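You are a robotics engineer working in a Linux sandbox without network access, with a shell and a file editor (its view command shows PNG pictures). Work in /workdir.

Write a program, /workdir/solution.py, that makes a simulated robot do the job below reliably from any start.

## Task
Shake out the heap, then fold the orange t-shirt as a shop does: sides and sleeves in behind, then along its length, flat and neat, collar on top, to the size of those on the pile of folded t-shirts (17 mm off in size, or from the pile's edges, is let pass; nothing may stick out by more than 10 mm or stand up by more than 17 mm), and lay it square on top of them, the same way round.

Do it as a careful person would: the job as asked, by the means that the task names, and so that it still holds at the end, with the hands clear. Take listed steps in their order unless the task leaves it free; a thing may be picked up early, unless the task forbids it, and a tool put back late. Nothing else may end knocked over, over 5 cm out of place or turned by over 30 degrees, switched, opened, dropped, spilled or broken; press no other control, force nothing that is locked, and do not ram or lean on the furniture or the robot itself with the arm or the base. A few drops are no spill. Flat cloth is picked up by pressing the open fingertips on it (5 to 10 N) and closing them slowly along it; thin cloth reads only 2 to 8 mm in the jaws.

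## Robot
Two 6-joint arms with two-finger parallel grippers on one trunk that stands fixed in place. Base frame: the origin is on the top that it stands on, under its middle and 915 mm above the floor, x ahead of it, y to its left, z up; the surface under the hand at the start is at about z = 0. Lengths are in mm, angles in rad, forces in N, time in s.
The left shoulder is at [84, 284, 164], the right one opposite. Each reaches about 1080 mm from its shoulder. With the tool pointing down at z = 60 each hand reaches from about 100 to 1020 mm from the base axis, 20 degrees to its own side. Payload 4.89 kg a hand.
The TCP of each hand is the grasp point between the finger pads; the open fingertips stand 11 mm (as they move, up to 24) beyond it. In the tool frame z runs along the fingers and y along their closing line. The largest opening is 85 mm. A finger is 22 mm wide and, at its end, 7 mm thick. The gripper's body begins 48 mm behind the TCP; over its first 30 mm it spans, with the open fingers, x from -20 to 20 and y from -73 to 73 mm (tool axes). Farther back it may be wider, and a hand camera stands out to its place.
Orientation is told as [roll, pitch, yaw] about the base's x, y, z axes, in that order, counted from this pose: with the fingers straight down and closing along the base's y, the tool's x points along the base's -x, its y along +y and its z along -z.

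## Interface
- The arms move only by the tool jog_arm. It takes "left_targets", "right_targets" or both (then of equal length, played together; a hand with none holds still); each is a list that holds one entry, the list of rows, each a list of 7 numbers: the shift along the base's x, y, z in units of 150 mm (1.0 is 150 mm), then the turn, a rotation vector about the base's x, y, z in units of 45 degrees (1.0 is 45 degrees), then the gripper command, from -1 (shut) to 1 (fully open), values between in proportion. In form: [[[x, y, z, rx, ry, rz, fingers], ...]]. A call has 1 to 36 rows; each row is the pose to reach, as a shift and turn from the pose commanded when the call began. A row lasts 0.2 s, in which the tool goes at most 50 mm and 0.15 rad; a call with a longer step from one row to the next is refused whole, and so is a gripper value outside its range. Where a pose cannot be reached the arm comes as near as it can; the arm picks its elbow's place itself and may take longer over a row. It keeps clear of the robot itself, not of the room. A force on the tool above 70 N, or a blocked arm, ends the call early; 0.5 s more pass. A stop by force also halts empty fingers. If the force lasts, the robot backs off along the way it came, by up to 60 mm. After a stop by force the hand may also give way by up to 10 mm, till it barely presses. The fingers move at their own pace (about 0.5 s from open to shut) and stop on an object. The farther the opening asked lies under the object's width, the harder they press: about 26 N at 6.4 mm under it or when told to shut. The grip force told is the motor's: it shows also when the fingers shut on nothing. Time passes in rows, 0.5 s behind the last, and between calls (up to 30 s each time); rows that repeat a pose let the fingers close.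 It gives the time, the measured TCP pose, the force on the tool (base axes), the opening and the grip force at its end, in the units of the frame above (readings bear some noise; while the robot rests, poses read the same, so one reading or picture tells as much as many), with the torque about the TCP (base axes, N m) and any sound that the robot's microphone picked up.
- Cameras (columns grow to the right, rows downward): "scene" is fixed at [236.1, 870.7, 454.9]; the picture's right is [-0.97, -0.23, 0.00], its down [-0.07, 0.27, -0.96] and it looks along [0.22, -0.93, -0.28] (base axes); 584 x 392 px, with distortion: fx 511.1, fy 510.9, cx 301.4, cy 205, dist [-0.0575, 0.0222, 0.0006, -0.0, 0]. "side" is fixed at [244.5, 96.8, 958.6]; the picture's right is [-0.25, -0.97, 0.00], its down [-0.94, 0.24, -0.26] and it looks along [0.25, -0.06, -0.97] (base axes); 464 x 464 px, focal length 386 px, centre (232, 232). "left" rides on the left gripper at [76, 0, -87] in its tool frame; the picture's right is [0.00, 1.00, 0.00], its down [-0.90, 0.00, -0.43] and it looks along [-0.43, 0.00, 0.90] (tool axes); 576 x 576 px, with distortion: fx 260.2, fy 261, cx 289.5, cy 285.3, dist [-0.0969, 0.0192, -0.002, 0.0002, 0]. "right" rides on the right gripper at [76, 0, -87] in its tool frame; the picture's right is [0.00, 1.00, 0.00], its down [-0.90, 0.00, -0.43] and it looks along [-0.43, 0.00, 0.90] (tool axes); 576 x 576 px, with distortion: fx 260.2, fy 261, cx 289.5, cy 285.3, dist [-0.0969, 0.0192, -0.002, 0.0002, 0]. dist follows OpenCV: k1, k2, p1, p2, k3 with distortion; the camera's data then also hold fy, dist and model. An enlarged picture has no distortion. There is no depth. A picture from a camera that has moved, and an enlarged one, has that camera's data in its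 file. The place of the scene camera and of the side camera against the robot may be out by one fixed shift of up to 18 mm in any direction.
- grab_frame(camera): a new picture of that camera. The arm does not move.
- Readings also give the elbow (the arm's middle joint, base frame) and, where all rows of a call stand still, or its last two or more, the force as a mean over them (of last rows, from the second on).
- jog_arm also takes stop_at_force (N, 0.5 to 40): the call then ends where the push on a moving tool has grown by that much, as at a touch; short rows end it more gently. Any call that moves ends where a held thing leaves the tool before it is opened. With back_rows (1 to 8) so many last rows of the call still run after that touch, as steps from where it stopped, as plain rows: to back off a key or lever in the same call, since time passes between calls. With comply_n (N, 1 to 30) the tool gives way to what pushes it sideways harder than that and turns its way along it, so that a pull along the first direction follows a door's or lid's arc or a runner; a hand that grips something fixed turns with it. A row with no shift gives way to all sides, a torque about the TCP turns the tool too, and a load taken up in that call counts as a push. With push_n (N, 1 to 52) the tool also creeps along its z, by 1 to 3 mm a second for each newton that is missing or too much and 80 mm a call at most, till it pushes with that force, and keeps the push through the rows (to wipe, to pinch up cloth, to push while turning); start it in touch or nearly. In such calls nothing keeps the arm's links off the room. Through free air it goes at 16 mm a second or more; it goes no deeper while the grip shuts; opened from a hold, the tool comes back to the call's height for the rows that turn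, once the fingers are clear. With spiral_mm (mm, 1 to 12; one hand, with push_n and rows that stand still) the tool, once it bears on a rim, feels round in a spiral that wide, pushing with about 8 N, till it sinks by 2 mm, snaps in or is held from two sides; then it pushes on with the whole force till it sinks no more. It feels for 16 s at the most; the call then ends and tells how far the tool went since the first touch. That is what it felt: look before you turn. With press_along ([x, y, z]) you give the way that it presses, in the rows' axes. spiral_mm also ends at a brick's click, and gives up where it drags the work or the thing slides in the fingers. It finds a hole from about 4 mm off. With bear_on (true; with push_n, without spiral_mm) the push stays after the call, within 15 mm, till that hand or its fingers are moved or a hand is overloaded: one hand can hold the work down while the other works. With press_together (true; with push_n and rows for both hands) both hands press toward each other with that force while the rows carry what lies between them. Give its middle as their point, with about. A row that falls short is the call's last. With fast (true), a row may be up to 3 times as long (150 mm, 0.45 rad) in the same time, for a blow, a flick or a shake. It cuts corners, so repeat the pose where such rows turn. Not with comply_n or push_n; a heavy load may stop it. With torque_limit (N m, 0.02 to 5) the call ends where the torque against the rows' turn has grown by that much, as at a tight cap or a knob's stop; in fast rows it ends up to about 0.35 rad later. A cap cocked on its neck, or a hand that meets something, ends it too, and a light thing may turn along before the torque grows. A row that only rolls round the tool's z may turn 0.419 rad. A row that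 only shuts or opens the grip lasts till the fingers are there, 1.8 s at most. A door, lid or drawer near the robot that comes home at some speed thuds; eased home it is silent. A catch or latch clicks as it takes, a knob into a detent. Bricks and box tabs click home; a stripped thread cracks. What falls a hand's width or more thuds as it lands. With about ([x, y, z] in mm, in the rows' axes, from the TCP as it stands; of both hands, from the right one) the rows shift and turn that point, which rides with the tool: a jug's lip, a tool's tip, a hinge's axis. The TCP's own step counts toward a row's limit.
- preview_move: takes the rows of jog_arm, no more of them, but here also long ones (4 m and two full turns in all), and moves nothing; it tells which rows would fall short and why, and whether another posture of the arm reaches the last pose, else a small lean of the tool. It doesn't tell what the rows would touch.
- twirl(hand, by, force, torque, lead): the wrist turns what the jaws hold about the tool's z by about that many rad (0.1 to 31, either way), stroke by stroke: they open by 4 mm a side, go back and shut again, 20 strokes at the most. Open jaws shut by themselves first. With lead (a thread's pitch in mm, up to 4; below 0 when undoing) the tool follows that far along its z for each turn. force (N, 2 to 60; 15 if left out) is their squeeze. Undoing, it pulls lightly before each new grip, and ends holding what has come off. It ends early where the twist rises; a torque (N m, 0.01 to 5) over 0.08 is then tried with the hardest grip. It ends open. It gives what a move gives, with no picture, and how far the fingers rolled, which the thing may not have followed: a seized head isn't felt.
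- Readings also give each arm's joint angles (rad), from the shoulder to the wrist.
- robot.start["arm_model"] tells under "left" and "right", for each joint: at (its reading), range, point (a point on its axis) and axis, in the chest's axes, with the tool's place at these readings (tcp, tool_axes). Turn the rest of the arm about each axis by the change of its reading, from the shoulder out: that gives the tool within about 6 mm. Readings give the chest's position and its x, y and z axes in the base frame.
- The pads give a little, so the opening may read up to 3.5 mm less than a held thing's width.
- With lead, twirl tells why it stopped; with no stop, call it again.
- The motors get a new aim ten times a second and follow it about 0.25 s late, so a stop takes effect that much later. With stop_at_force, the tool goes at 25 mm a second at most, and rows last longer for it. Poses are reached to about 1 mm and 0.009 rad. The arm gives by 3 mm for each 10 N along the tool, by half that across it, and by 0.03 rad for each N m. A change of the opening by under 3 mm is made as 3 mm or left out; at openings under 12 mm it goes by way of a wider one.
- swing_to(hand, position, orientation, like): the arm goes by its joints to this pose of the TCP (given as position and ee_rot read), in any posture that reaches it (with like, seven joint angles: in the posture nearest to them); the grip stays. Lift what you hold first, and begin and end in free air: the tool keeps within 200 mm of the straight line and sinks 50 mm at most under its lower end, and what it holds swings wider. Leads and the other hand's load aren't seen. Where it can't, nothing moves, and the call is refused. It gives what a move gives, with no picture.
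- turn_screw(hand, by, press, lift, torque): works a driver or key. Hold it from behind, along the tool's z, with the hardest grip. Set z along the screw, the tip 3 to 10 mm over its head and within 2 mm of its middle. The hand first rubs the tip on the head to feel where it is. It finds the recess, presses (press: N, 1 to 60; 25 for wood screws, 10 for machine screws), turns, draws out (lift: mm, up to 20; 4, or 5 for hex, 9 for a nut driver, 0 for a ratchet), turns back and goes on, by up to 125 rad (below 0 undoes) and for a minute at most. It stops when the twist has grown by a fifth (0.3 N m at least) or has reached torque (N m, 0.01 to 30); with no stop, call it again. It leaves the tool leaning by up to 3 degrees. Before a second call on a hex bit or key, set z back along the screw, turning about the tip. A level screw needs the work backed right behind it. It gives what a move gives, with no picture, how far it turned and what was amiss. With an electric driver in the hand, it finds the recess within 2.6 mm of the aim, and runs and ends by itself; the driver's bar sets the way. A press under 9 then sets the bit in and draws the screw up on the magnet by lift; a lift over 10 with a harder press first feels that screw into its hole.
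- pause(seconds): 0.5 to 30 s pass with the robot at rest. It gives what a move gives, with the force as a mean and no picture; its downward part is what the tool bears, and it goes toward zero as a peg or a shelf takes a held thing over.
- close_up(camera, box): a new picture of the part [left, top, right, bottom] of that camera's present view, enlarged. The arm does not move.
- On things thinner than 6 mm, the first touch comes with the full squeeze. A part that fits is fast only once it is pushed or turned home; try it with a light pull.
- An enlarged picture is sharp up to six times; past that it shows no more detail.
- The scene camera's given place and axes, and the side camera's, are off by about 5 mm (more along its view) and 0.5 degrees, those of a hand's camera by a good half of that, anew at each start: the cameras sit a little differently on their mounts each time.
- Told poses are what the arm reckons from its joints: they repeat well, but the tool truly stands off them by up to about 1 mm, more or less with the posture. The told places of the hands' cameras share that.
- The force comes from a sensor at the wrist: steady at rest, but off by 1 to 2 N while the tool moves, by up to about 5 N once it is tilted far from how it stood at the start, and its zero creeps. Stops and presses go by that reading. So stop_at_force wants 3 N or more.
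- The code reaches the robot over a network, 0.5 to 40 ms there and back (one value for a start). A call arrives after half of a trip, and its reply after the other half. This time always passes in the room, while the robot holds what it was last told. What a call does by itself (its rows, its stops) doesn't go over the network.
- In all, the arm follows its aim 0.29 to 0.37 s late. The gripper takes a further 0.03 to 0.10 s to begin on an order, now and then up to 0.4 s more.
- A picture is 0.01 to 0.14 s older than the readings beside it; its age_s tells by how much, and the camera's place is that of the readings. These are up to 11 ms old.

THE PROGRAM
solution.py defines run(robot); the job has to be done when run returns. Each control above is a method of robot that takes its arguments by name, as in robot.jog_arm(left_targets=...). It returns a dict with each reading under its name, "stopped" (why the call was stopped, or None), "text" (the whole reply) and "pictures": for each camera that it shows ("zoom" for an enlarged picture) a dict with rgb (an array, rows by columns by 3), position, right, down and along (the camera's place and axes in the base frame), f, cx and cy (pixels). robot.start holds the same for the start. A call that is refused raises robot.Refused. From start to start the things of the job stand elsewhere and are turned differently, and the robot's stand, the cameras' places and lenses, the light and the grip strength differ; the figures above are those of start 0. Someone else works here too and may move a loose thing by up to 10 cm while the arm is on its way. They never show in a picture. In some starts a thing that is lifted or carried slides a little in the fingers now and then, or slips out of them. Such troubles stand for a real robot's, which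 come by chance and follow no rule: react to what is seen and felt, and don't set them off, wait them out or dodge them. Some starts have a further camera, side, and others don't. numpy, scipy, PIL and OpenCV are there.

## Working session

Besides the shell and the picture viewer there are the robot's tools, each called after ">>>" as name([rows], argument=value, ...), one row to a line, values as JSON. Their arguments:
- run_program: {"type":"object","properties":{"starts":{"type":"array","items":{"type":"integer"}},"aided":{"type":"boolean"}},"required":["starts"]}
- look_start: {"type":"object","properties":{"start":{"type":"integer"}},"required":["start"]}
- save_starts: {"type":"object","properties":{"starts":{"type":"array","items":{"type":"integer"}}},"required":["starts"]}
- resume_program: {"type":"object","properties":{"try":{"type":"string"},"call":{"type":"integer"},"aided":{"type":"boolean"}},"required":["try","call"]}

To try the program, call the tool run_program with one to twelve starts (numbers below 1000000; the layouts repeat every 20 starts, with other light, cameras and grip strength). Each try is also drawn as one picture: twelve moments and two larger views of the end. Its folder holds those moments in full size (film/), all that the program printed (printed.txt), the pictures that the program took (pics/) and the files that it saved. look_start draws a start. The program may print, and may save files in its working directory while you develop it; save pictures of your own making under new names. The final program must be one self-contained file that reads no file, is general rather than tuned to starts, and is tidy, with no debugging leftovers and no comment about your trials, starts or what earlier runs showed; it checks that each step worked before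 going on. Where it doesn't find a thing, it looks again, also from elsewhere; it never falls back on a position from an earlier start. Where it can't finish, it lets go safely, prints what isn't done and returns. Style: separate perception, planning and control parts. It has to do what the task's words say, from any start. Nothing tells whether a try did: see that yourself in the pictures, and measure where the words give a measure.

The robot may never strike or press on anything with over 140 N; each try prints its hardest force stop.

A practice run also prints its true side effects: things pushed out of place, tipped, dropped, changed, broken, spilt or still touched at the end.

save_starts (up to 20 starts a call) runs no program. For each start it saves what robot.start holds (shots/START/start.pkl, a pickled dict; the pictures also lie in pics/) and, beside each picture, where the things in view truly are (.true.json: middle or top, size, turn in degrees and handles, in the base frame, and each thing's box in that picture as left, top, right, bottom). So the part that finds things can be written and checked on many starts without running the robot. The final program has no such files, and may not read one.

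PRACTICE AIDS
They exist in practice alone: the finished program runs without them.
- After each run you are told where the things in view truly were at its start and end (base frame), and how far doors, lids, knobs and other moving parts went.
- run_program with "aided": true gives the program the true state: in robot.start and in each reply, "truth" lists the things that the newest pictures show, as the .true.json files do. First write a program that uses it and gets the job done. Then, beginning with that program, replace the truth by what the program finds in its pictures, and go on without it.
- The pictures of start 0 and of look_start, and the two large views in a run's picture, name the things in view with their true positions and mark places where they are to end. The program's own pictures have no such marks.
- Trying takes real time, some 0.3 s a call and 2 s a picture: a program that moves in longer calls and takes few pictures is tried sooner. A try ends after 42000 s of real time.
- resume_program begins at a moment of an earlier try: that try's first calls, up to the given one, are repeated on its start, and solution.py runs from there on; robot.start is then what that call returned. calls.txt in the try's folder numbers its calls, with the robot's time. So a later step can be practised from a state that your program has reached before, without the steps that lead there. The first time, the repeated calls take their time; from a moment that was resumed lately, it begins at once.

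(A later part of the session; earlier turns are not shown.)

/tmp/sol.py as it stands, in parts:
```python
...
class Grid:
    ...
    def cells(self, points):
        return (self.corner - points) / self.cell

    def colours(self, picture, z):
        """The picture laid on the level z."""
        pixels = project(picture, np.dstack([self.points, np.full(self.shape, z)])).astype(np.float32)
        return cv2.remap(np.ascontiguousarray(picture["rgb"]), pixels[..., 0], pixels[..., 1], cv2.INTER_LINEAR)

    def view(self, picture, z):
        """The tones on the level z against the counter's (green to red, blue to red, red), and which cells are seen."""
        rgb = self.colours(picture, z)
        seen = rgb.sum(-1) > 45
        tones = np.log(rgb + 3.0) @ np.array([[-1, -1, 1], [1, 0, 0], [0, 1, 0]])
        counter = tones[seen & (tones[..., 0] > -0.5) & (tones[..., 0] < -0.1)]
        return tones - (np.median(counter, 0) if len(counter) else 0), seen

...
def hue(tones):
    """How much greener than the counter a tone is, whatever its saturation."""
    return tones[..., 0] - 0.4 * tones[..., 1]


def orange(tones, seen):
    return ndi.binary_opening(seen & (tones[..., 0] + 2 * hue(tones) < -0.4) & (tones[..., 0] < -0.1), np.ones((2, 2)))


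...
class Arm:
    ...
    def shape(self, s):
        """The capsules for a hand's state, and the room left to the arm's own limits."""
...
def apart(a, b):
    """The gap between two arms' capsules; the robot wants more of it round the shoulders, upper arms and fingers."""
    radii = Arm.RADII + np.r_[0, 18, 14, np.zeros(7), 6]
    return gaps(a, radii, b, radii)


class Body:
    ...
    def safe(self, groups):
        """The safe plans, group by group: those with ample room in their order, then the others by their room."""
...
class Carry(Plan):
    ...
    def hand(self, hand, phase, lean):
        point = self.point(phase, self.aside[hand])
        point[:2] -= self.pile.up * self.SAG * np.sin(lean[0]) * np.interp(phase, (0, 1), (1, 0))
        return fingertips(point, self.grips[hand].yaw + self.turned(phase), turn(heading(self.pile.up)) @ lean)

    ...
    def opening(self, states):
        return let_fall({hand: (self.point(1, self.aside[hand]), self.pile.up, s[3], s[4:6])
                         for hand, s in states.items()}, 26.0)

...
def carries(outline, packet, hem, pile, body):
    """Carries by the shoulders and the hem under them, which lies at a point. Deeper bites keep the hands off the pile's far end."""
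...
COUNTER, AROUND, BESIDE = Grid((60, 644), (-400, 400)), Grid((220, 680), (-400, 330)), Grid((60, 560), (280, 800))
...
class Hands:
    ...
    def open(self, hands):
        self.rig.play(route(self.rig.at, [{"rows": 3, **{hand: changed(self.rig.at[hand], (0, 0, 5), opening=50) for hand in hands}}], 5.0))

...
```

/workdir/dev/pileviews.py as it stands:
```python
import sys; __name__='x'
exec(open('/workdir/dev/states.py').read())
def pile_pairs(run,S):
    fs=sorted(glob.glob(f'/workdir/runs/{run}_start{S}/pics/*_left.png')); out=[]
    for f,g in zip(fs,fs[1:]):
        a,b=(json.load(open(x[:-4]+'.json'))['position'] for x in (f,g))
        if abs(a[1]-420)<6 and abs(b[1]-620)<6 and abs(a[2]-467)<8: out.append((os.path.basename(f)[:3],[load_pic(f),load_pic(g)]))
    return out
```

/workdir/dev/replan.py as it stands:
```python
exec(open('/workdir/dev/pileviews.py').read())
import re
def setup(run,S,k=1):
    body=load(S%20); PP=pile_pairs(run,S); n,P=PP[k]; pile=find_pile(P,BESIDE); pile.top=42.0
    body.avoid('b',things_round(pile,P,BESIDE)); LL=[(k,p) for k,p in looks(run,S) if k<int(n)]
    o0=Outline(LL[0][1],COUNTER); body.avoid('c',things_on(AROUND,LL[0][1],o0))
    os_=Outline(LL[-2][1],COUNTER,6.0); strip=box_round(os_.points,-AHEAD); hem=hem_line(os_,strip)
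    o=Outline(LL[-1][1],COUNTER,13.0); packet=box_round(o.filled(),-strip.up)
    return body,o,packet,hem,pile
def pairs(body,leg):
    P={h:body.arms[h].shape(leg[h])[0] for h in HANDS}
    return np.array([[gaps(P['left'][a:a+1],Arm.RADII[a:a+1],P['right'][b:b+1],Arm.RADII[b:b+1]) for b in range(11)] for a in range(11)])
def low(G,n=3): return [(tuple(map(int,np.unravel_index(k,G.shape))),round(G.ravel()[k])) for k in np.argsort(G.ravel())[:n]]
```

View /tmp/m.png

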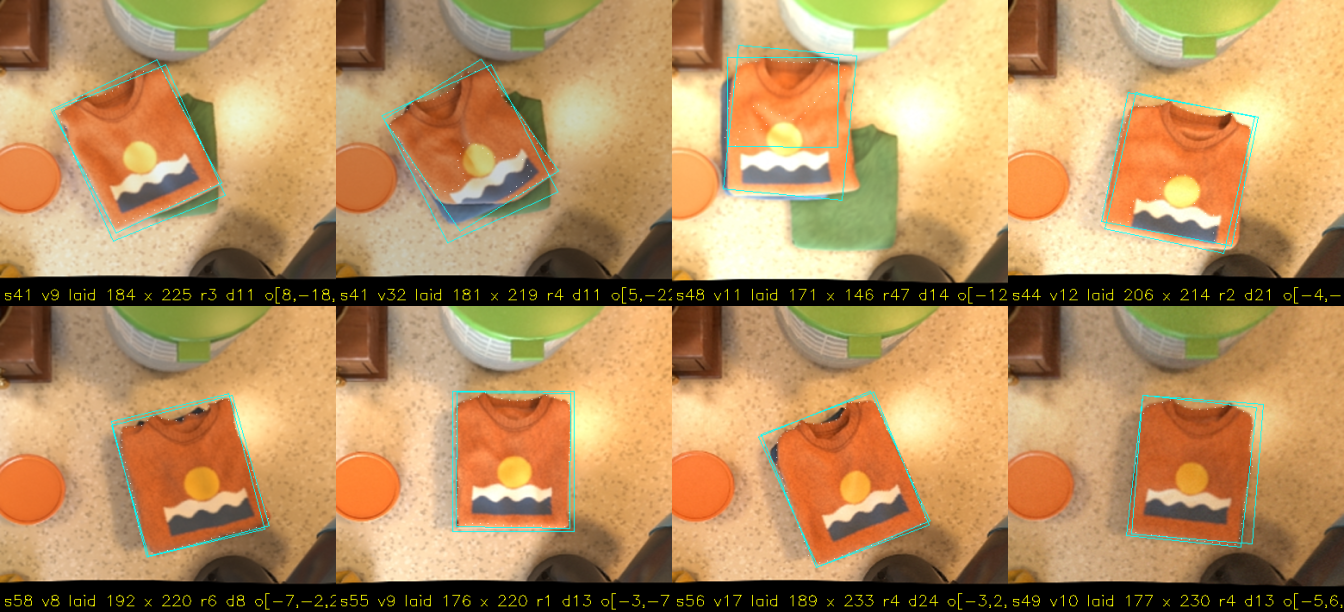

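```bash
cd /workdir && cat > /tmp/q.py <<'E'
exec(open('/workdir/dev/pileviews.py').read())
n,P=pile_pairs('024',48)[2]; print(n); ims=[]
for p in P:
    rgb=BESIDE.colours(p,45.); t,seen=BESIDE.view(p,45.); m=orange(t,seen)
    o=rgb.copy(); o[m]=o[m]//3; ims+= [rgb,o]
    for xy in ((290,560),(260,550),(250,600),(330,580),(400,640),(330,700),(400,420),(330,440),(200,330),(480,400)):
        c=tuple(np.rint(BESIDE.cells(np.array(xy,float))).astype(int)); print(xy,rgb[c],t[c].round(2),round(t[c][0]+2*hue(t[c]),2),m[c])
cv2.imwrite('/tmp/m.png',cv2.resize(np.hstack(ims)[:,:,::-1],None,fx=1.4,fy=1.4))
E
python3 /tmp/q.py
```

```text
154
(290, 560) [254 149  73] [-0.32 -0.59  0.  ] -0.49 True
(260, 550) [255 192 121] [-0.07 -0.1   0.  ] -0.14 False
(250, 600) [255 209 144] [0.01 0.07 0.  ] -0.02 False
(330, 580) [255 153  81] [-0.3  -0.49  0.  ] -0.5 True
(400, 640) [232 114  49] [-0.49 -0.88 -0.09] -0.77 True
(330, 700) [255 146  78] [-0.34 -0.53  0.  ] -0.61 True
(400, 420) [255 249 183] [0.18 0.3  0.  ] 0.31 False
(330, 440) [134 141  74] [ 0.26  0.05 -0.63] 0.73 False
(200, 330) [247 196 121] [-0.02 -0.07 -0.03] -0.01 False
(480, 400) [255 220 156] [0.06 0.14 0.  ] 0.06 False
(290, 560) [179 125 101] [-0.13  0.09 -0.33] -0.45 True
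(260, 550) [255 177 105] [-0.13 -0.22  0.02] -0.23 False
(250, 600) [253 190 121] [-0.06 -0.07  0.01] -0.11 False
(330, 580) [255 166  94] [-0.2  -0.33  0.02] -0.33 False
(400, 640) [249 127  56] [-0.44 -0.8  -0.01] -0.67 True
(330, 700) [255 164  89] [-0.21 -0.38  0.02] -0.32 False
(400, 420) [254 254 221] [0.23 0.51 0.01] 0.26 False
(330, 440) [255 255 206] [0.23 0.44 0.02] 0.32 False
(200, 330) [244 191 120] [-0.02 -0.05 -0.03] -0.01 False
(480, 400) [255 227 161] [0.11 0.2  0.02] 0.17 False
```

View /tmp/m.png

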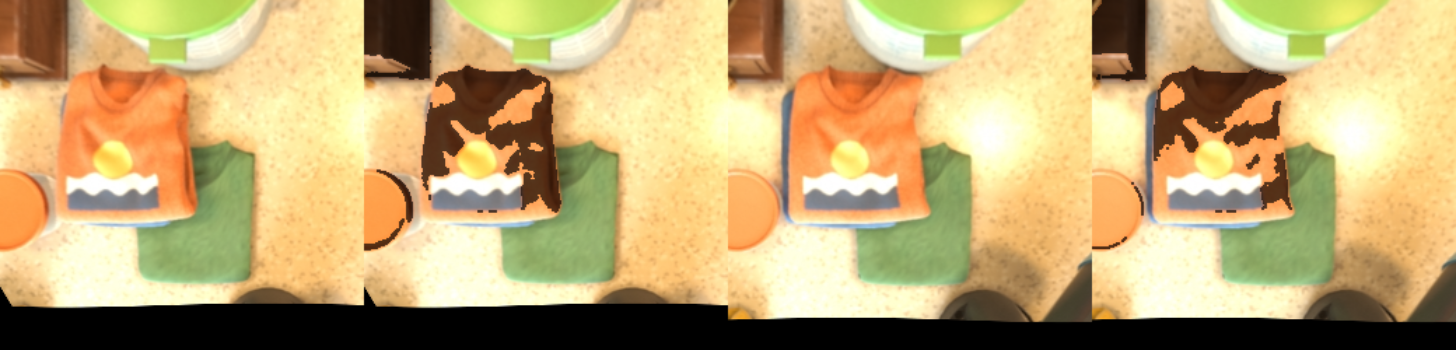

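```bash
cd /workdir && cat > /tmp/q.py <<'E'
exec(open('/workdir/dev/replan.py').read())
body,o,packet,hem,pile=setup('024',59,2)
p=next(body.safe(carries(o,packet,hem,pile,body)))
print({h:round(a) for h,a in p.aside.items()},p.hang, np.degrees(p.path[-1]['right'][3:6]))
for a in np.arange(-0.2,0.75,0.15):
    row=[]
    for b in np.arange(-0.75,0.4,0.15):
        pose=p.hand('left',1,np.array([a,b])); S=[pose]+[l['left'] for l in p.opening({'left':pose})]
        R=np.array([Arm2.shape(body.arms['left'],s)[1] for s in S]).min(0); sh=body.arms['left'].shape(S[1])[0]
        ap=max(apart(sh,body.arms['right'].shape(p.hand('right',1,np.array([c,d])))[0]) for c in np.arange(-0.6,0.61,0.2) for d in np.arange(-0.6,0.9,0.2))
        ap0=apart(sh,body.arms['right'].shape(p.path[-1]['right'])[0])
        row.append(f"{R[-1]-8:3.0f}/{R[:-1].min():2.0f}{NAMES[np.argmin(R[:-1])][:2]}/{ap0:3.0f}/{ap:3.0f}")
    print(f"{a:5.2f}",' '.join(row))
E
python3 /tmp/q.py
```

```text
{'left': 74, 'right': -77} 154.7980440733674 [ 65.15890503 -15.59837025   7.22103988]
-0.20  -6/36ro/ 33/ 88  -6/42ro/ 38/ 90  -5/48ro/ 45/ 93  -2/55ro/ 54/ 81  -6/62ro/ 26/ 85 -10/69ro/ -1/ 78  -8/70wr/-18/ 76  -8/63wr/-37/ 80
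-0.05   4/15ro/ 36/ 83   6/21ro/ 39/ 82   7/26ro/ 41/ 84   3/33ro/ 44/ 85  -6/39ro/ 41/ 75 -11/46ro/ 20/ 75  -7/54ro/  6/ 72  -1/61ne/ -9/ 70
 0.10  16/-6ro/ 31/ 83  18/-1ro/ 32/ 80  16/ 4ro/ 33/ 76   9/ 9ro/ 34/ 77   2/15ro/ 36/ 75  -1/22ro/ 39/ 67   2/29ro/ 29/ 65   7/32ne/ 18/ 63
 0.25  28/-29ro/ 26/ 83  29/-25ro/ 26/ 81  26/-20ro/ 26/ 77  19/-16ro/ 26/ 69  14/-11ro/ 27/ 69  12/-5ro/ 27/ 66  14/ 1ro/ 29/ 59  18/ 4ne/ 31/ 55
 0.40  40/-52ro/ 21/ 74  40/-49ro/ 21/ 73  36/-46ro/ 21/ 72  30/-42ro/ 20/ 71  26/-39ro/ 20/ 60  25/-35ro/ 20/ 56  26/-31ro/ 20/ 55  30/-27ro/ 20/ 44
 0.55  52/-77ro/ 19/ 67  51/-75ro/ 18/ 64  47/-73ro/ 18/ 62  42/-71ro/ 18/ 60  39/-70ro/ 16/ 58  38/-69ro/ 13/ 55  39/-69ro/ 11/ 44  43/-70ro/  8/ 37
 0.70  56/-103ro/ 16/ 68  55/-102ro/ 14/ 65  54/-102ro/ 11/ 62  53/-102ro/  9/ 58  52/-104ro/  6/ 54  51/-107ro/  3/ 45  52/-112ro/  0/ 42  53/-123ro/ -3/ 38
```

```bash
cd /workdir && wc -l src/*.py && cat src/a_base.py src/b_cam.py
```

```text
   46 src/a_base.py
  402 src/b_cam.py
  165 src/c_arms.py
  413 src/d_plan.py
  117 src/e_rig.py
  285 src/f_job.py
 1428 total
"""Shake out a heaped t-shirt, fold it as a shop does and lay it on the pile.

Lengths are in mm and angles in rad, in the robot's base frame.
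"""
import contextlib
import copy
import itertools
import re

import cv2
import numpy as np
from scipy import ndimage as ndi
from scipy.optimize import least_squares
from scipy.spatial import cKDTree
from scipy.spatial.transform import Rotation

HANDS = ("left", "right")
SIDE = {"left": 1, "right": -1}
OTHER = {"left": "right", "right": "left"}


class Setback(Exception):
    """A step did not work out."""


def unit(v):
    return np.asarray(v, float) / (np.linalg.norm(v) + 1e-12)


def normal(v):
    return np.array([-v[1], v[0]])


def heading(v):
    return np.arctan2(v[1], v[0])


def wrap(angle):
    return (angle + np.pi) % (2 * np.pi) - np.pi


def turn(angle):
    c, s = np.cos(angle), np.sin(angle)
    return np.array([[c, -s], [s, c]])


# ---------------------------------------------------------------- perception

def project(picture, points):
    """The pixels of points in a picture; far outside it for points that it cannot show."""
    d = np.asarray(points, float) - picture["position"]
    depth = d @ np.asarray(picture["along"], float)
    x, y = (d @ np.asarray(picture[axis], float) / np.maximum(depth, 1.0) for axis in ("right", "down"))
    r2 = x * x + y * y
    hidden = (depth <= 1) | (r2 > 3.5)
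    if picture.get("dist") is not None:
        k1, k2, p1, p2, k3 = picture["dist"]
        k = 1 + r2 * (k1 + r2 * (k2 + r2 * k3))
        x, y = x * k + 2 * p1 * x * y + p2 * (r2 + 2 * x * x), y * k + p1 * (r2 + 2 * y * y) + 2 * p2 * x * y
    pixels = np.stack([picture["f"] * x + picture["cx"], picture.get("fy", picture["f"]) * y + picture["cy"]], -1)
    return np.where(hidden[..., None], -1e4, pixels)


class Grid:
    """A part of the counter, divided into cells, as seen from straight above."""

    def __init__(self, x_range, y_range, cell=2.0):
        self.corner, self.cell = np.array([x_range[1], y_range[1]], float), cell
        self.shape = (round(np.ptp(x_range) / cell), round(np.ptp(y_range) / cell))
        self.points = self.corner - cell * np.moveaxis(np.indices(self.shape), 0, -1)

    def cells(self, points):
        return (self.corner - points) / self.cell

    def colours(self, picture, z):
        """The picture laid on the level z."""
        pixels = project(picture, np.dstack([self.points, np.full(self.shape, z)])).astype(np.float32)
        return cv2.remap(np.ascontiguousarray(picture["rgb"]), pixels[..., 0], pixels[..., 1], cv2.INTER_LINEAR)

    def view(self, picture, z):
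        """The tones on the level z against the counter's (green to red, blue to red, red), and which cells are seen."""
        rgb = self.colours(picture, z)
        seen = rgb.sum(-1) > 45
        tones = np.log(rgb + 3.0) @ np.array([[-1, -1, 1], [1, 0, 0], [0, 1, 0]])
        counter = tones[seen & (tones[..., 0] > -0.5) & (tones[..., 0] < -0.1)]
        return tones - (np.median(counter, 0) if len(counter) else 0), seen

    def depth(self, mask):
        """How far each cell lies inside a region; negative outside."""
        inner, outer = (cv2.distanceTransform(m.astype(np.uint8), cv2.DIST_L2, 5) for m in (mask, ~mask))
        return np.where(mask, inner - 0.5, 0.5 - outer).clip(-200, 200) * self.cell


def hue(tones):
    """How much greener than the counter a tone is, whatever its saturation."""
    return tones[..., 0] - 0.4 * tones[..., 1]


def orange(tones, seen):
    return ndi.binary_opening(seen & (tones[..., 0] + 2 * hue(tones) < -0.4) & (tones[..., 0] < -0.1), np.ones((2, 2)))


def cool(tones, seen):
    return ndi.binary_opening(seen & (tones[..., 1] - tones[..., 0] > 0.18) & (tones[..., 1] > 0.4) & (tones[..., 2] < -0.3), np.ones((5, 5)))


def largest(mask):
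    count, labels, stats, _ = cv2.connectedComponentsWithStats(mask.astype(np.uint8))
    return labels == 1 + np.argmax(stats[1:, cv2.CC_STAT_AREA]) if count > 1 else mask


def resample(ring, step):
    """Evenly spaced points round a closed outline, counter-clockwise, and their outward normals."""
    if cv2.contourArea(ring.astype(np.float32), True) < 0:
        ring = ring[::-1]
    ring = np.vstack([ring, ring[:1]])
    run = np.r_[0, np.cumsum(np.linalg.norm(np.diff(ring, axis=0), axis=1))]
    at = np.arange(0, run[-1] - step / 2, step)
    points = np.stack([np.interp(at, run, ring[:, k]) for k in (0, 1)], 1)
    along = np.roll(points, -2, 0) - np.roll(points, 2, 0)
    along /= np.linalg.norm(along, axis=1, keepdims=True) + 1e-9
    return points, np.stack([along[:, 1], -along[:, 0]], 1)


class Outline:
    """The orange shirt's silhouette on a level, from one picture or several. Its print may bridge gaps of twice that much."""

    def __init__(self, pictures, grid, z=3.0, bridge=50.0):
        self.grid, total, weight, printed = grid, 0.0, 1e-6, False
        for picture in pictures:
            tones, seen = grid.view(picture, z)
            plain, blue = orange(tones, seen), tones[..., 1]
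            nearby = ndi.binary_fill_holes(grid.depth(grid.depth(plain) > -bridge) > bridge)
            ink = ndi.binary_opening(seen & nearby & ~plain & ((blue > 0.35) | (blue < -0.4)), np.ones((3, 3)))
            cloth = ndi.binary_fill_holes(largest(plain | (nearby & (grid.depth(ink) > -12))))
            total = total + seen * grid.depth(cloth).clip(-15, 15)
            weight = weight + seen
            printed = printed | ((grid.depth(cloth) > 5) & (blue > 0.1))
        self.mask = ndi.binary_fill_holes(largest(total / weight > 0))
        self.points = grid.points[self.mask]
        self.area = len(self.points) * grid.cell ** 2
        if self.area < 12000:
            raise Setback("the shirt is not in view")
        self.middle = self.points.mean(0)
        self.print = grid.points[printed & self.mask]
        self.shows_front = len(self.print) > 80
        self.depths = grid.depth(self.mask)
        ring = max(cv2.findContours(self.mask.astype(np.uint8), cv2.RETR_EXTERNAL, cv2.CHAIN_APPROX_NONE)[0], key=len)
        self.edge, self.normals = resample(ndi.gaussian_filter1d(grid.points[ring[:, 0, 1], ring[:, 0, 0]], 1.0, 0, mode="wrap"), 6.0)
        self.edge += self.normals * grid.cell / 2

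    def depth(self, points):
        cells = np.moveaxis(self.grid.cells(np.asarray(points, float)), -1, 0)
        return ndi.map_coordinates(self.depths, cells.reshape(2, -1), order=1, mode="nearest").reshape(cells.shape[1:])

    def rim(self, inside, out, reach=200.0):
        """Where the outline is left on the way from a point inside it in the direction out."""
        steps = np.arange(0, reach)
        outside = np.nonzero(self.depth(inside + steps[:, None] * out) < 0)[0]
        return inside + out * (steps[outside[0]] if len(outside) else reach)

    def tip(self, point):
        """The outline's point next to a given one, and the way that the cloth points there."""
        end = self.edge[np.argmin(np.linalg.norm(self.edge - point, axis=1))]
        return end, unit(end - self.points[np.linalg.norm(self.points - end, axis=1) < 45].mean(0))

    def tips(self):
        """Points of the outline well apart from each other, first those that stand out farthest and thinnest."""
        crowd, found = cKDTree(self.points).query_ball_point(self.edge, 35, return_length=True), []
        for point in self.edge[np.argsort(0.5 * crowd - np.linalg.norm(self.edge - self.middle, axis=1))]:
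            if all(np.linalg.norm(point - other) > 70 for other in found):
                found.append(point)
        return found

    def filled(self):
        """The points within the outline's convex hull."""
        hull = cv2.convexHull(np.argwhere(self.mask)[:, ::-1].astype(np.int32))
        return self.grid.points[cv2.fillConvexPoly(np.zeros(self.mask.shape, np.uint8), hull, 1) > 0]


# The flat shirt's pattern: u runs across it, v along it from the collar's top.
HALF_PATTERN = np.array([(157, -436), (159, -300), (165, -182), (208, -189), (252, -107), (138, -42), (51, 0), (30, -11)], float)
PATTERN = np.vstack([HALF_PATTERN, HALF_PATTERN[::-1] * [-1, 1]])
HEM_CORNER, ARMPIT, CUFF, SLEEVE_TIP, SHOULDER = HALF_PATTERN[[0, 2, 3, 4, 5]]
LENGTH = -HEM_CORNER[1]
EDGE, EDGE_NORMALS = resample(PATTERN, 6.0)
FABRIC = np.array([(u, v) for u in np.arange(-258, 259, 4.0) for v in np.arange(-438, 3, 4.0)
                   if cv2.pointPolygonTest(PATTERN.astype(np.float32), (u, v), False) >= 0])
BODY_EDGE = (abs(EDGE[:, 0]) < 130) | (EDGE[:, 1] < -205)
PRINT = np.array([0.0, -172.0])
CHEST = (abs(FABRIC - PRINT) < [80, 64]).all(1)


class Lay:
    """The pattern placed on the counter and folded along straight lines."""

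    def __init__(self, angle, shift, folds=(), matched=0.0):
        self.angle, self.shift, self.folds, self.matched = angle, np.asarray(shift, float), folds, matched
        self.across, self.up = turn(angle).T

    def flat(self, fabric):
        return np.asarray(fabric, float) @ turn(self.angle).T + self.shift

    def own(self, points):
        return (points - self.shift) @ turn(self.angle)

    def place(self, fabric):
        points = self.flat(fabric)
        for out, level in self.folds:
            points = points - np.clip(2 * (points @ out - level) - 6, 0, None)[..., None] * out
        return points

    def layered(self, site, radius):
        """Whether a site of the pattern is folded away, or other parts are folded over or under it."""
        near = np.linalg.norm(self.place(FABRIC) - self.flat(site), axis=1) < radius
        strangers = np.count_nonzero(near & (np.linalg.norm(FABRIC - site, axis=1) > radius + 20))
        return strangers > 14 or np.linalg.norm(self.place(site) - self.flat(site)) > 10


def likely_lays(outline):
    """Placings of the pattern that many of the outline's points vote for."""
    between = heading(outline.normals.T)[:, None] - heading(EDGE_NORMALS.T)
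    pivot, angles = np.array([0, -LENGTH / 2]), np.radians(np.arange(0, 360, 3))
    votes = np.zeros((len(angles), 100, 100), np.float32)
    for k, angle in enumerate(angles):
        i, j = np.nonzero(np.cos(between - angle) > 0.97)
        bins = np.rint((outline.edge[i] - (EDGE[j] - pivot) @ turn(angle).T - outline.middle) / 6 + 50).astype(int)
        np.add.at(votes[k], tuple(bins[((bins >= 0) & (bins < 100)).all(1)].T), 1)
        votes[k] = cv2.GaussianBlur(votes[k], (0, 0), 1.0)
    peaks = np.argwhere((votes == ndi.maximum_filter(votes, (5, 9, 9), mode="wrap")) & (votes > 0.25 * votes.max()))
    peaks = peaks[np.argsort(-votes[tuple(peaks.T)])[:40]]
    return [Lay(angles[k], outline.middle + (np.array([i, j]) - 50) * 6 - turn(angles[k]) @ pivot) for k, i, j in peaks]


def snug(outline, lay):
    """The placing, moved so that the pattern's edge lies best on the outline."""
    tree = cKDTree(outline.edge)
    for reach in (16, 12, 9, 7, 6):
        points = lay.flat(EDGE)
        distance, nearest = tree.query(points)
        near = (distance < reach) & (((EDGE_NORMALS @ turn(lay.angle).T) * outline.normals[nearest]).sum(1) > 0.8)
        if near.sum() < 8:
            break
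        middle, out = points[near].mean(0), outline.normals[nearest[near]]
        arm = points[near] - middle
        slopes = np.c_[out, (arm[:, 0] * out[:, 1] - arm[:, 1] * out[:, 0]) / 100]
        misses = ((outline.edge[nearest[near]] - points[near]) * out).sum(1)
        step = np.linalg.solve(slopes.T @ slopes + 0.5 * np.eye(3), slopes.T @ misses)
        lay = Lay(lay.angle + step[2] / 100, turn(step[2] / 100) @ (lay.shift - middle) + middle + step[:2], (), 6.0 * near.sum())
    return lay


def straight_edges(outline):
    """The outline's straight stretches, which may be folds, as outward normals and levels."""
    lines, ring = [], outline.edge.astype(np.float32)
    for points, slack, least in ((ring, 9, 45), (cv2.convexHull(ring, clockwise=False)[:, 0], 6, 70)):
        corners = cv2.approxPolyDP(points, slack, True)[:, 0]
        for a, b in zip(corners, np.roll(corners, -1, 0)):
            length, out = np.linalg.norm(b - a), -normal(unit(b - a))
            run = (ring - a) @ unit(b - a)
            near = ring[(run > 0) & (run < length) & (abs((ring - a) @ out) < 25) & (outline.normals @ out > 0.85)]
            if length > least and len(near) > 4:
                line = cv2.fitLine(near, cv2.DIST_HUBER, 0, 0.01, 0.01)[:, 0]
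                out = normal(line[:2]) * np.sign(normal(line[:2]) @ out)
                if not any(out @ o > 0.999 and abs(o @ line[2:] - level) < 5 for o, level in lines):
                    lines.append((out, out @ line[2:]))
    return lines


def read_lay(outline):
    """The placing of the pattern, with up to three folds, that explains the outline best."""
    lines, coarse = straight_edges(outline), outline.mask[1::3, 1::3]

    def covered(points):
        cells = np.clip((outline.grid.cells(points - 1) / 3).astype(int), 0, np.array(coarse.shape) - 1)
        mask = np.zeros_like(coarse)
        mask[tuple(cells.T)] = True
        return mask

    def misfit(lay):
        points = lay.place(FABRIC)
        wrong = np.count_nonzero(covered(points) != coarse) + 3 * np.count_nonzero(printed & ~covered(points[CHEST]))
        return 36.0 * wrong + 1200 * len(lay.folds) - 8 * lay.matched

    def with_folds(lay):
        for _ in range(3):
            edge = lay.place(EDGE)
            folded = [Lay(lay.angle, lay.shift, lay.folds + (line,), lay.matched) for line in lines
                      if (edge @ line[0]).max() > line[1] + 18]
            best = min([lay] + folded, key=misfit)
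            if best is lay:
                break
            lay = best
        return lay

    printed = covered(outline.print)
    lays = sorted((snug(outline, lay) for lay in likely_lays(outline)), key=lambda lay: -lay.matched)
    return min(map(with_folds, lays[:20]), key=misfit)


class Block:
    """Something folded to a rectangle: its middle, the way its collar points, its size and top."""

    def __init__(self, middle, up, width, length, top=0.0):
        self.middle, self.up, self.left = middle, up, normal(up)
        self.width, self.length, self.top = width, length, top

    def at(self, along, aside=0.0):
        return self.middle + self.up * along + self.left * aside

    def own(self, points):
        """How far points lie from its middle towards the collar and to the left."""
        return np.moveaxis((points - self.middle) @ np.c_[self.up, self.left], -1, 0)


def box_round(points, up):
    """The rectangle round points whose length runs about along up, turned to fit their sides."""
    def spans(direction):
        return np.percentile(points @ np.c_[direction, normal(direction)], [1.5, 98.5], axis=0)
    up = min((turn(a) @ up for a in np.radians(np.arange(-12, 12.1, 0.5))), key=lambda d: np.prod(np.diff(spans(d), axis=0)))
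    ends = np.percentile(points @ up, [0.02, 99.98]) + [-1, 1]
    sides = spans(up)[:, 1]
    return Block(up * ends.mean() + normal(up) * sides.mean(), up, np.ptp(sides) / 0.97, np.ptp(ends))


COLLAR_POINTS, ROUNDING = 6.0, 7.5  # what a folded shirt's top face lacks of its whole size


def find_pile(pictures, grid):
    """The top shirt of the pile: the cool-coloured rectangle on which the pictures agree."""
    def region(z):
        masks = [cool(*grid.view(picture, z)) for picture in pictures]
        count, labels, stats, _ = cv2.connectedComponentsWithStats(np.all(masks, 0).astype(np.uint8))
        for k in np.argsort(-stats[1:, cv2.CC_STAT_AREA]) + 1:
            points = grid.points[labels == k].astype(np.float32)
            size = sorted(cv2.minAreaRect(points)[1])
            if 140 < size[0] and size[1] < 300 and len(points) * grid.cell ** 2 > 0.8 * np.prod(size):
                either = ndi.binary_propagation(labels == k, mask=np.any(masks, 0) & (grid.depth(labels == k) > -25))
                return len(points) / either.sum(), z, points
        return 0.0, z, None

    agreement, level, points = max(map(region, np.arange(16.0, 80, 4)), key=lambda found: found[0])
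    if agreement < 0.85:
        return None
    _, size, degrees = cv2.minAreaRect(points)
    block = box_round(points, turn(np.radians(degrees) + (size[1] > size[0]) * np.pi / 2)[:, 0])
    along, _ = block.own(points)
    if np.sum(along > block.length / 2 - 16) > np.sum(along < 16 - block.length / 2):
        block = Block(block.middle, -block.up, block.width, block.length)
    return Block(block.at(4), block.up, block.width + 2 * ROUNDING, block.length + COLLAR_POINTS + ROUNDING, level)


def things_round(pile, pictures, grid):
    """Points on whatever stands beyond the pile or hangs over its end: no picture shows the counter or the pile behind them."""
    along, aside = pile.own(grid.points)
    beyond = (along > pile.length / 2 - 70) & (along < pile.length / 2 + 150) & (abs(aside) < pile.width / 2 + 40)
    points = []
    for z in (110.0, 150.0):
        views = [grid.view(picture, z) for picture in pictures]
        foreign = [seen & ((abs(hue(tones)) > 0.17) | (tones[..., 2] < -1)) & (grid.depth(cool(tones, seen)) < -6) for tones, seen in views]
        filled = ndi.binary_opening(np.all(foreign, 0), np.ones((5, 5)))
        points += [(*point, z) for point in grid.points[beyond & filled & ~ndi.binary_erosion(filled, border_value=1)][::2]]
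    return np.reshape(points, (-1, 3))


def things_on(grid, pictures, outline):
    """Points on low things that stand on the counter: sharp edges, other than the shirt's, on which two pictures agree above it."""
    sharpness = 0.0
    for z in (30, 38, 46, 54):
        a, b = (np.dstack([ndi.gaussian_filter(np.log(grid.colours(picture, z) + 3.0), (1.3, 1.3, 0), order) for order in ((1, 0, 0), (0, 1, 0))])
                for picture in pictures)
        sharpness = np.maximum(sharpness, np.minimum(np.linalg.norm(a, axis=-1), np.linalg.norm(b, axis=-1)) * ((a * b).sum(-1) > 0))
    labels, _ = ndi.label((sharpness > 2.3 * np.median(sharpness)) & (outline.depth(grid.points) < -35), np.ones((3, 3)))
    edges = (np.bincount(labels.ravel()) > 50)[labels] & (labels > 0)
    points = grid.points[::3, ::3][edges[::3, ::3]]
    return np.c_[points, np.full(len(points), 35.0)]


def side_reach(outline, block, side):
    """How far one side of a folded shirt lies from its middle, row by row up to the shoulder."""
    along, aside = block.own(outline.points)
    return np.array([(side * aside[abs(along - row) < 6]).max(initial=0) for row in np.arange(15 - block.length / 2, block.length / 2 - 40, 12)])


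def ragged(outline, block):
    """How far anything sticks out at the sides of a folded shirt."""
    return max(reach.max() - np.median(reach) for reach in (side_reach(outline, block, side) for side in (1, -1)))


def shoulder_drop(outline, block):
    """How far the corners lie behind the collar; a hem that shows beyond the shoulders fills them."""
    along, aside = block.own(outline.points)
    return along.max() - np.mean([along[side * aside > np.median(side_reach(outline, block, side)) - 12].max() for side in (1, -1)])


def hem_line(outline, strip):
    """A point on the hem of a shirt whose sides are folded in."""
    ends = [outline.rim(strip.at(-120, aside), -strip.up) for aside in np.linspace(-70, 70, 8)]
    return strip.at(np.median(strip.own(np.array(ends))[0]))


def overhangs(outline, pile):
    """How far a shirt reaches beyond each of the pile's four edges."""
    along, aside = pile.own(outline.edge)
    return np.array([along.max(), -along.min(), aside.max(), -aside.min()]) - np.repeat([pile.length, pile.width], 2) / 2


class Relief:
    """How far the top of a folded shirt stands over its middle height: the levels on which close pictures of its weave agree."""

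    def __init__(self, pictures, block, base):
        self.grid = Grid(*(block.middle[:, None] + [-140, 140]), 1.0)
        levels = base + np.arange(3, 58, 1.5)
        scores = np.array([self.agreement(pictures, z) for z in levels])
        heights = ndi.median_filter(levels[scores.argmax(0)], 5)
        along, aside = block.own(self.grid.points)
        inside = (abs(along) < block.length / 2 - 8) & (abs(aside) < block.width / 2 - 6)
        labels, _ = ndi.label(ndi.binary_opening(inside & (scores.max(0) > 0.3) & (ndi.morphological_gradient(heights, 3) < 3.1), np.ones((3, 3))))
        known = (labels > 0) & (np.bincount(labels.ravel()) > 500)[labels]
        self.rise = np.where(known, heights - np.median(heights[known]), 0) if known.any() else 0.0 * heights

    def agreement(self, pictures, z):
        def blurred(image, sigma):
            return cv2.GaussianBlur(image, (0, 0), sigma)

        textures = []
        for picture in pictures:
            light = np.log(self.grid.colours(picture, z).sum(-1, dtype=np.float32) + 10)
            detail = blurred(light, 0.8) - blurred(light, 3.0)
            textures.append(detail / np.sqrt(blurred(detail ** 2, 3.0) + 1e-5))
        return blurred(np.min([blurred(a * b, 2.0) for a, b in itertools.combinations(textures, 2)], 0), 2.5)

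    def bumps(self, least):
        """The spots that rise more than that, highest first."""
        rise = self.rise.copy()
        while rise.max() > least:
            spot = self.grid.points[rise == rise.max()][0]
            near = np.linalg.norm(self.grid.points - spot, axis=-1) < 45
            yield self.grid.points[near & (rise > rise.max() - 2)].mean(0)
            rise[near] = 0


def cloth_near(picture, grid, spot, out):
    """Whether the picture shows cloth on the counter round a spot, or a little behind it."""
    along, aside = Block(spot, out, 0, 0).own(grid.points)
    return np.count_nonzero(orange(*grid.view(picture, 3.0)) & (along > -60) & (along < 35) & (abs(aside) < 35)) > 60
```

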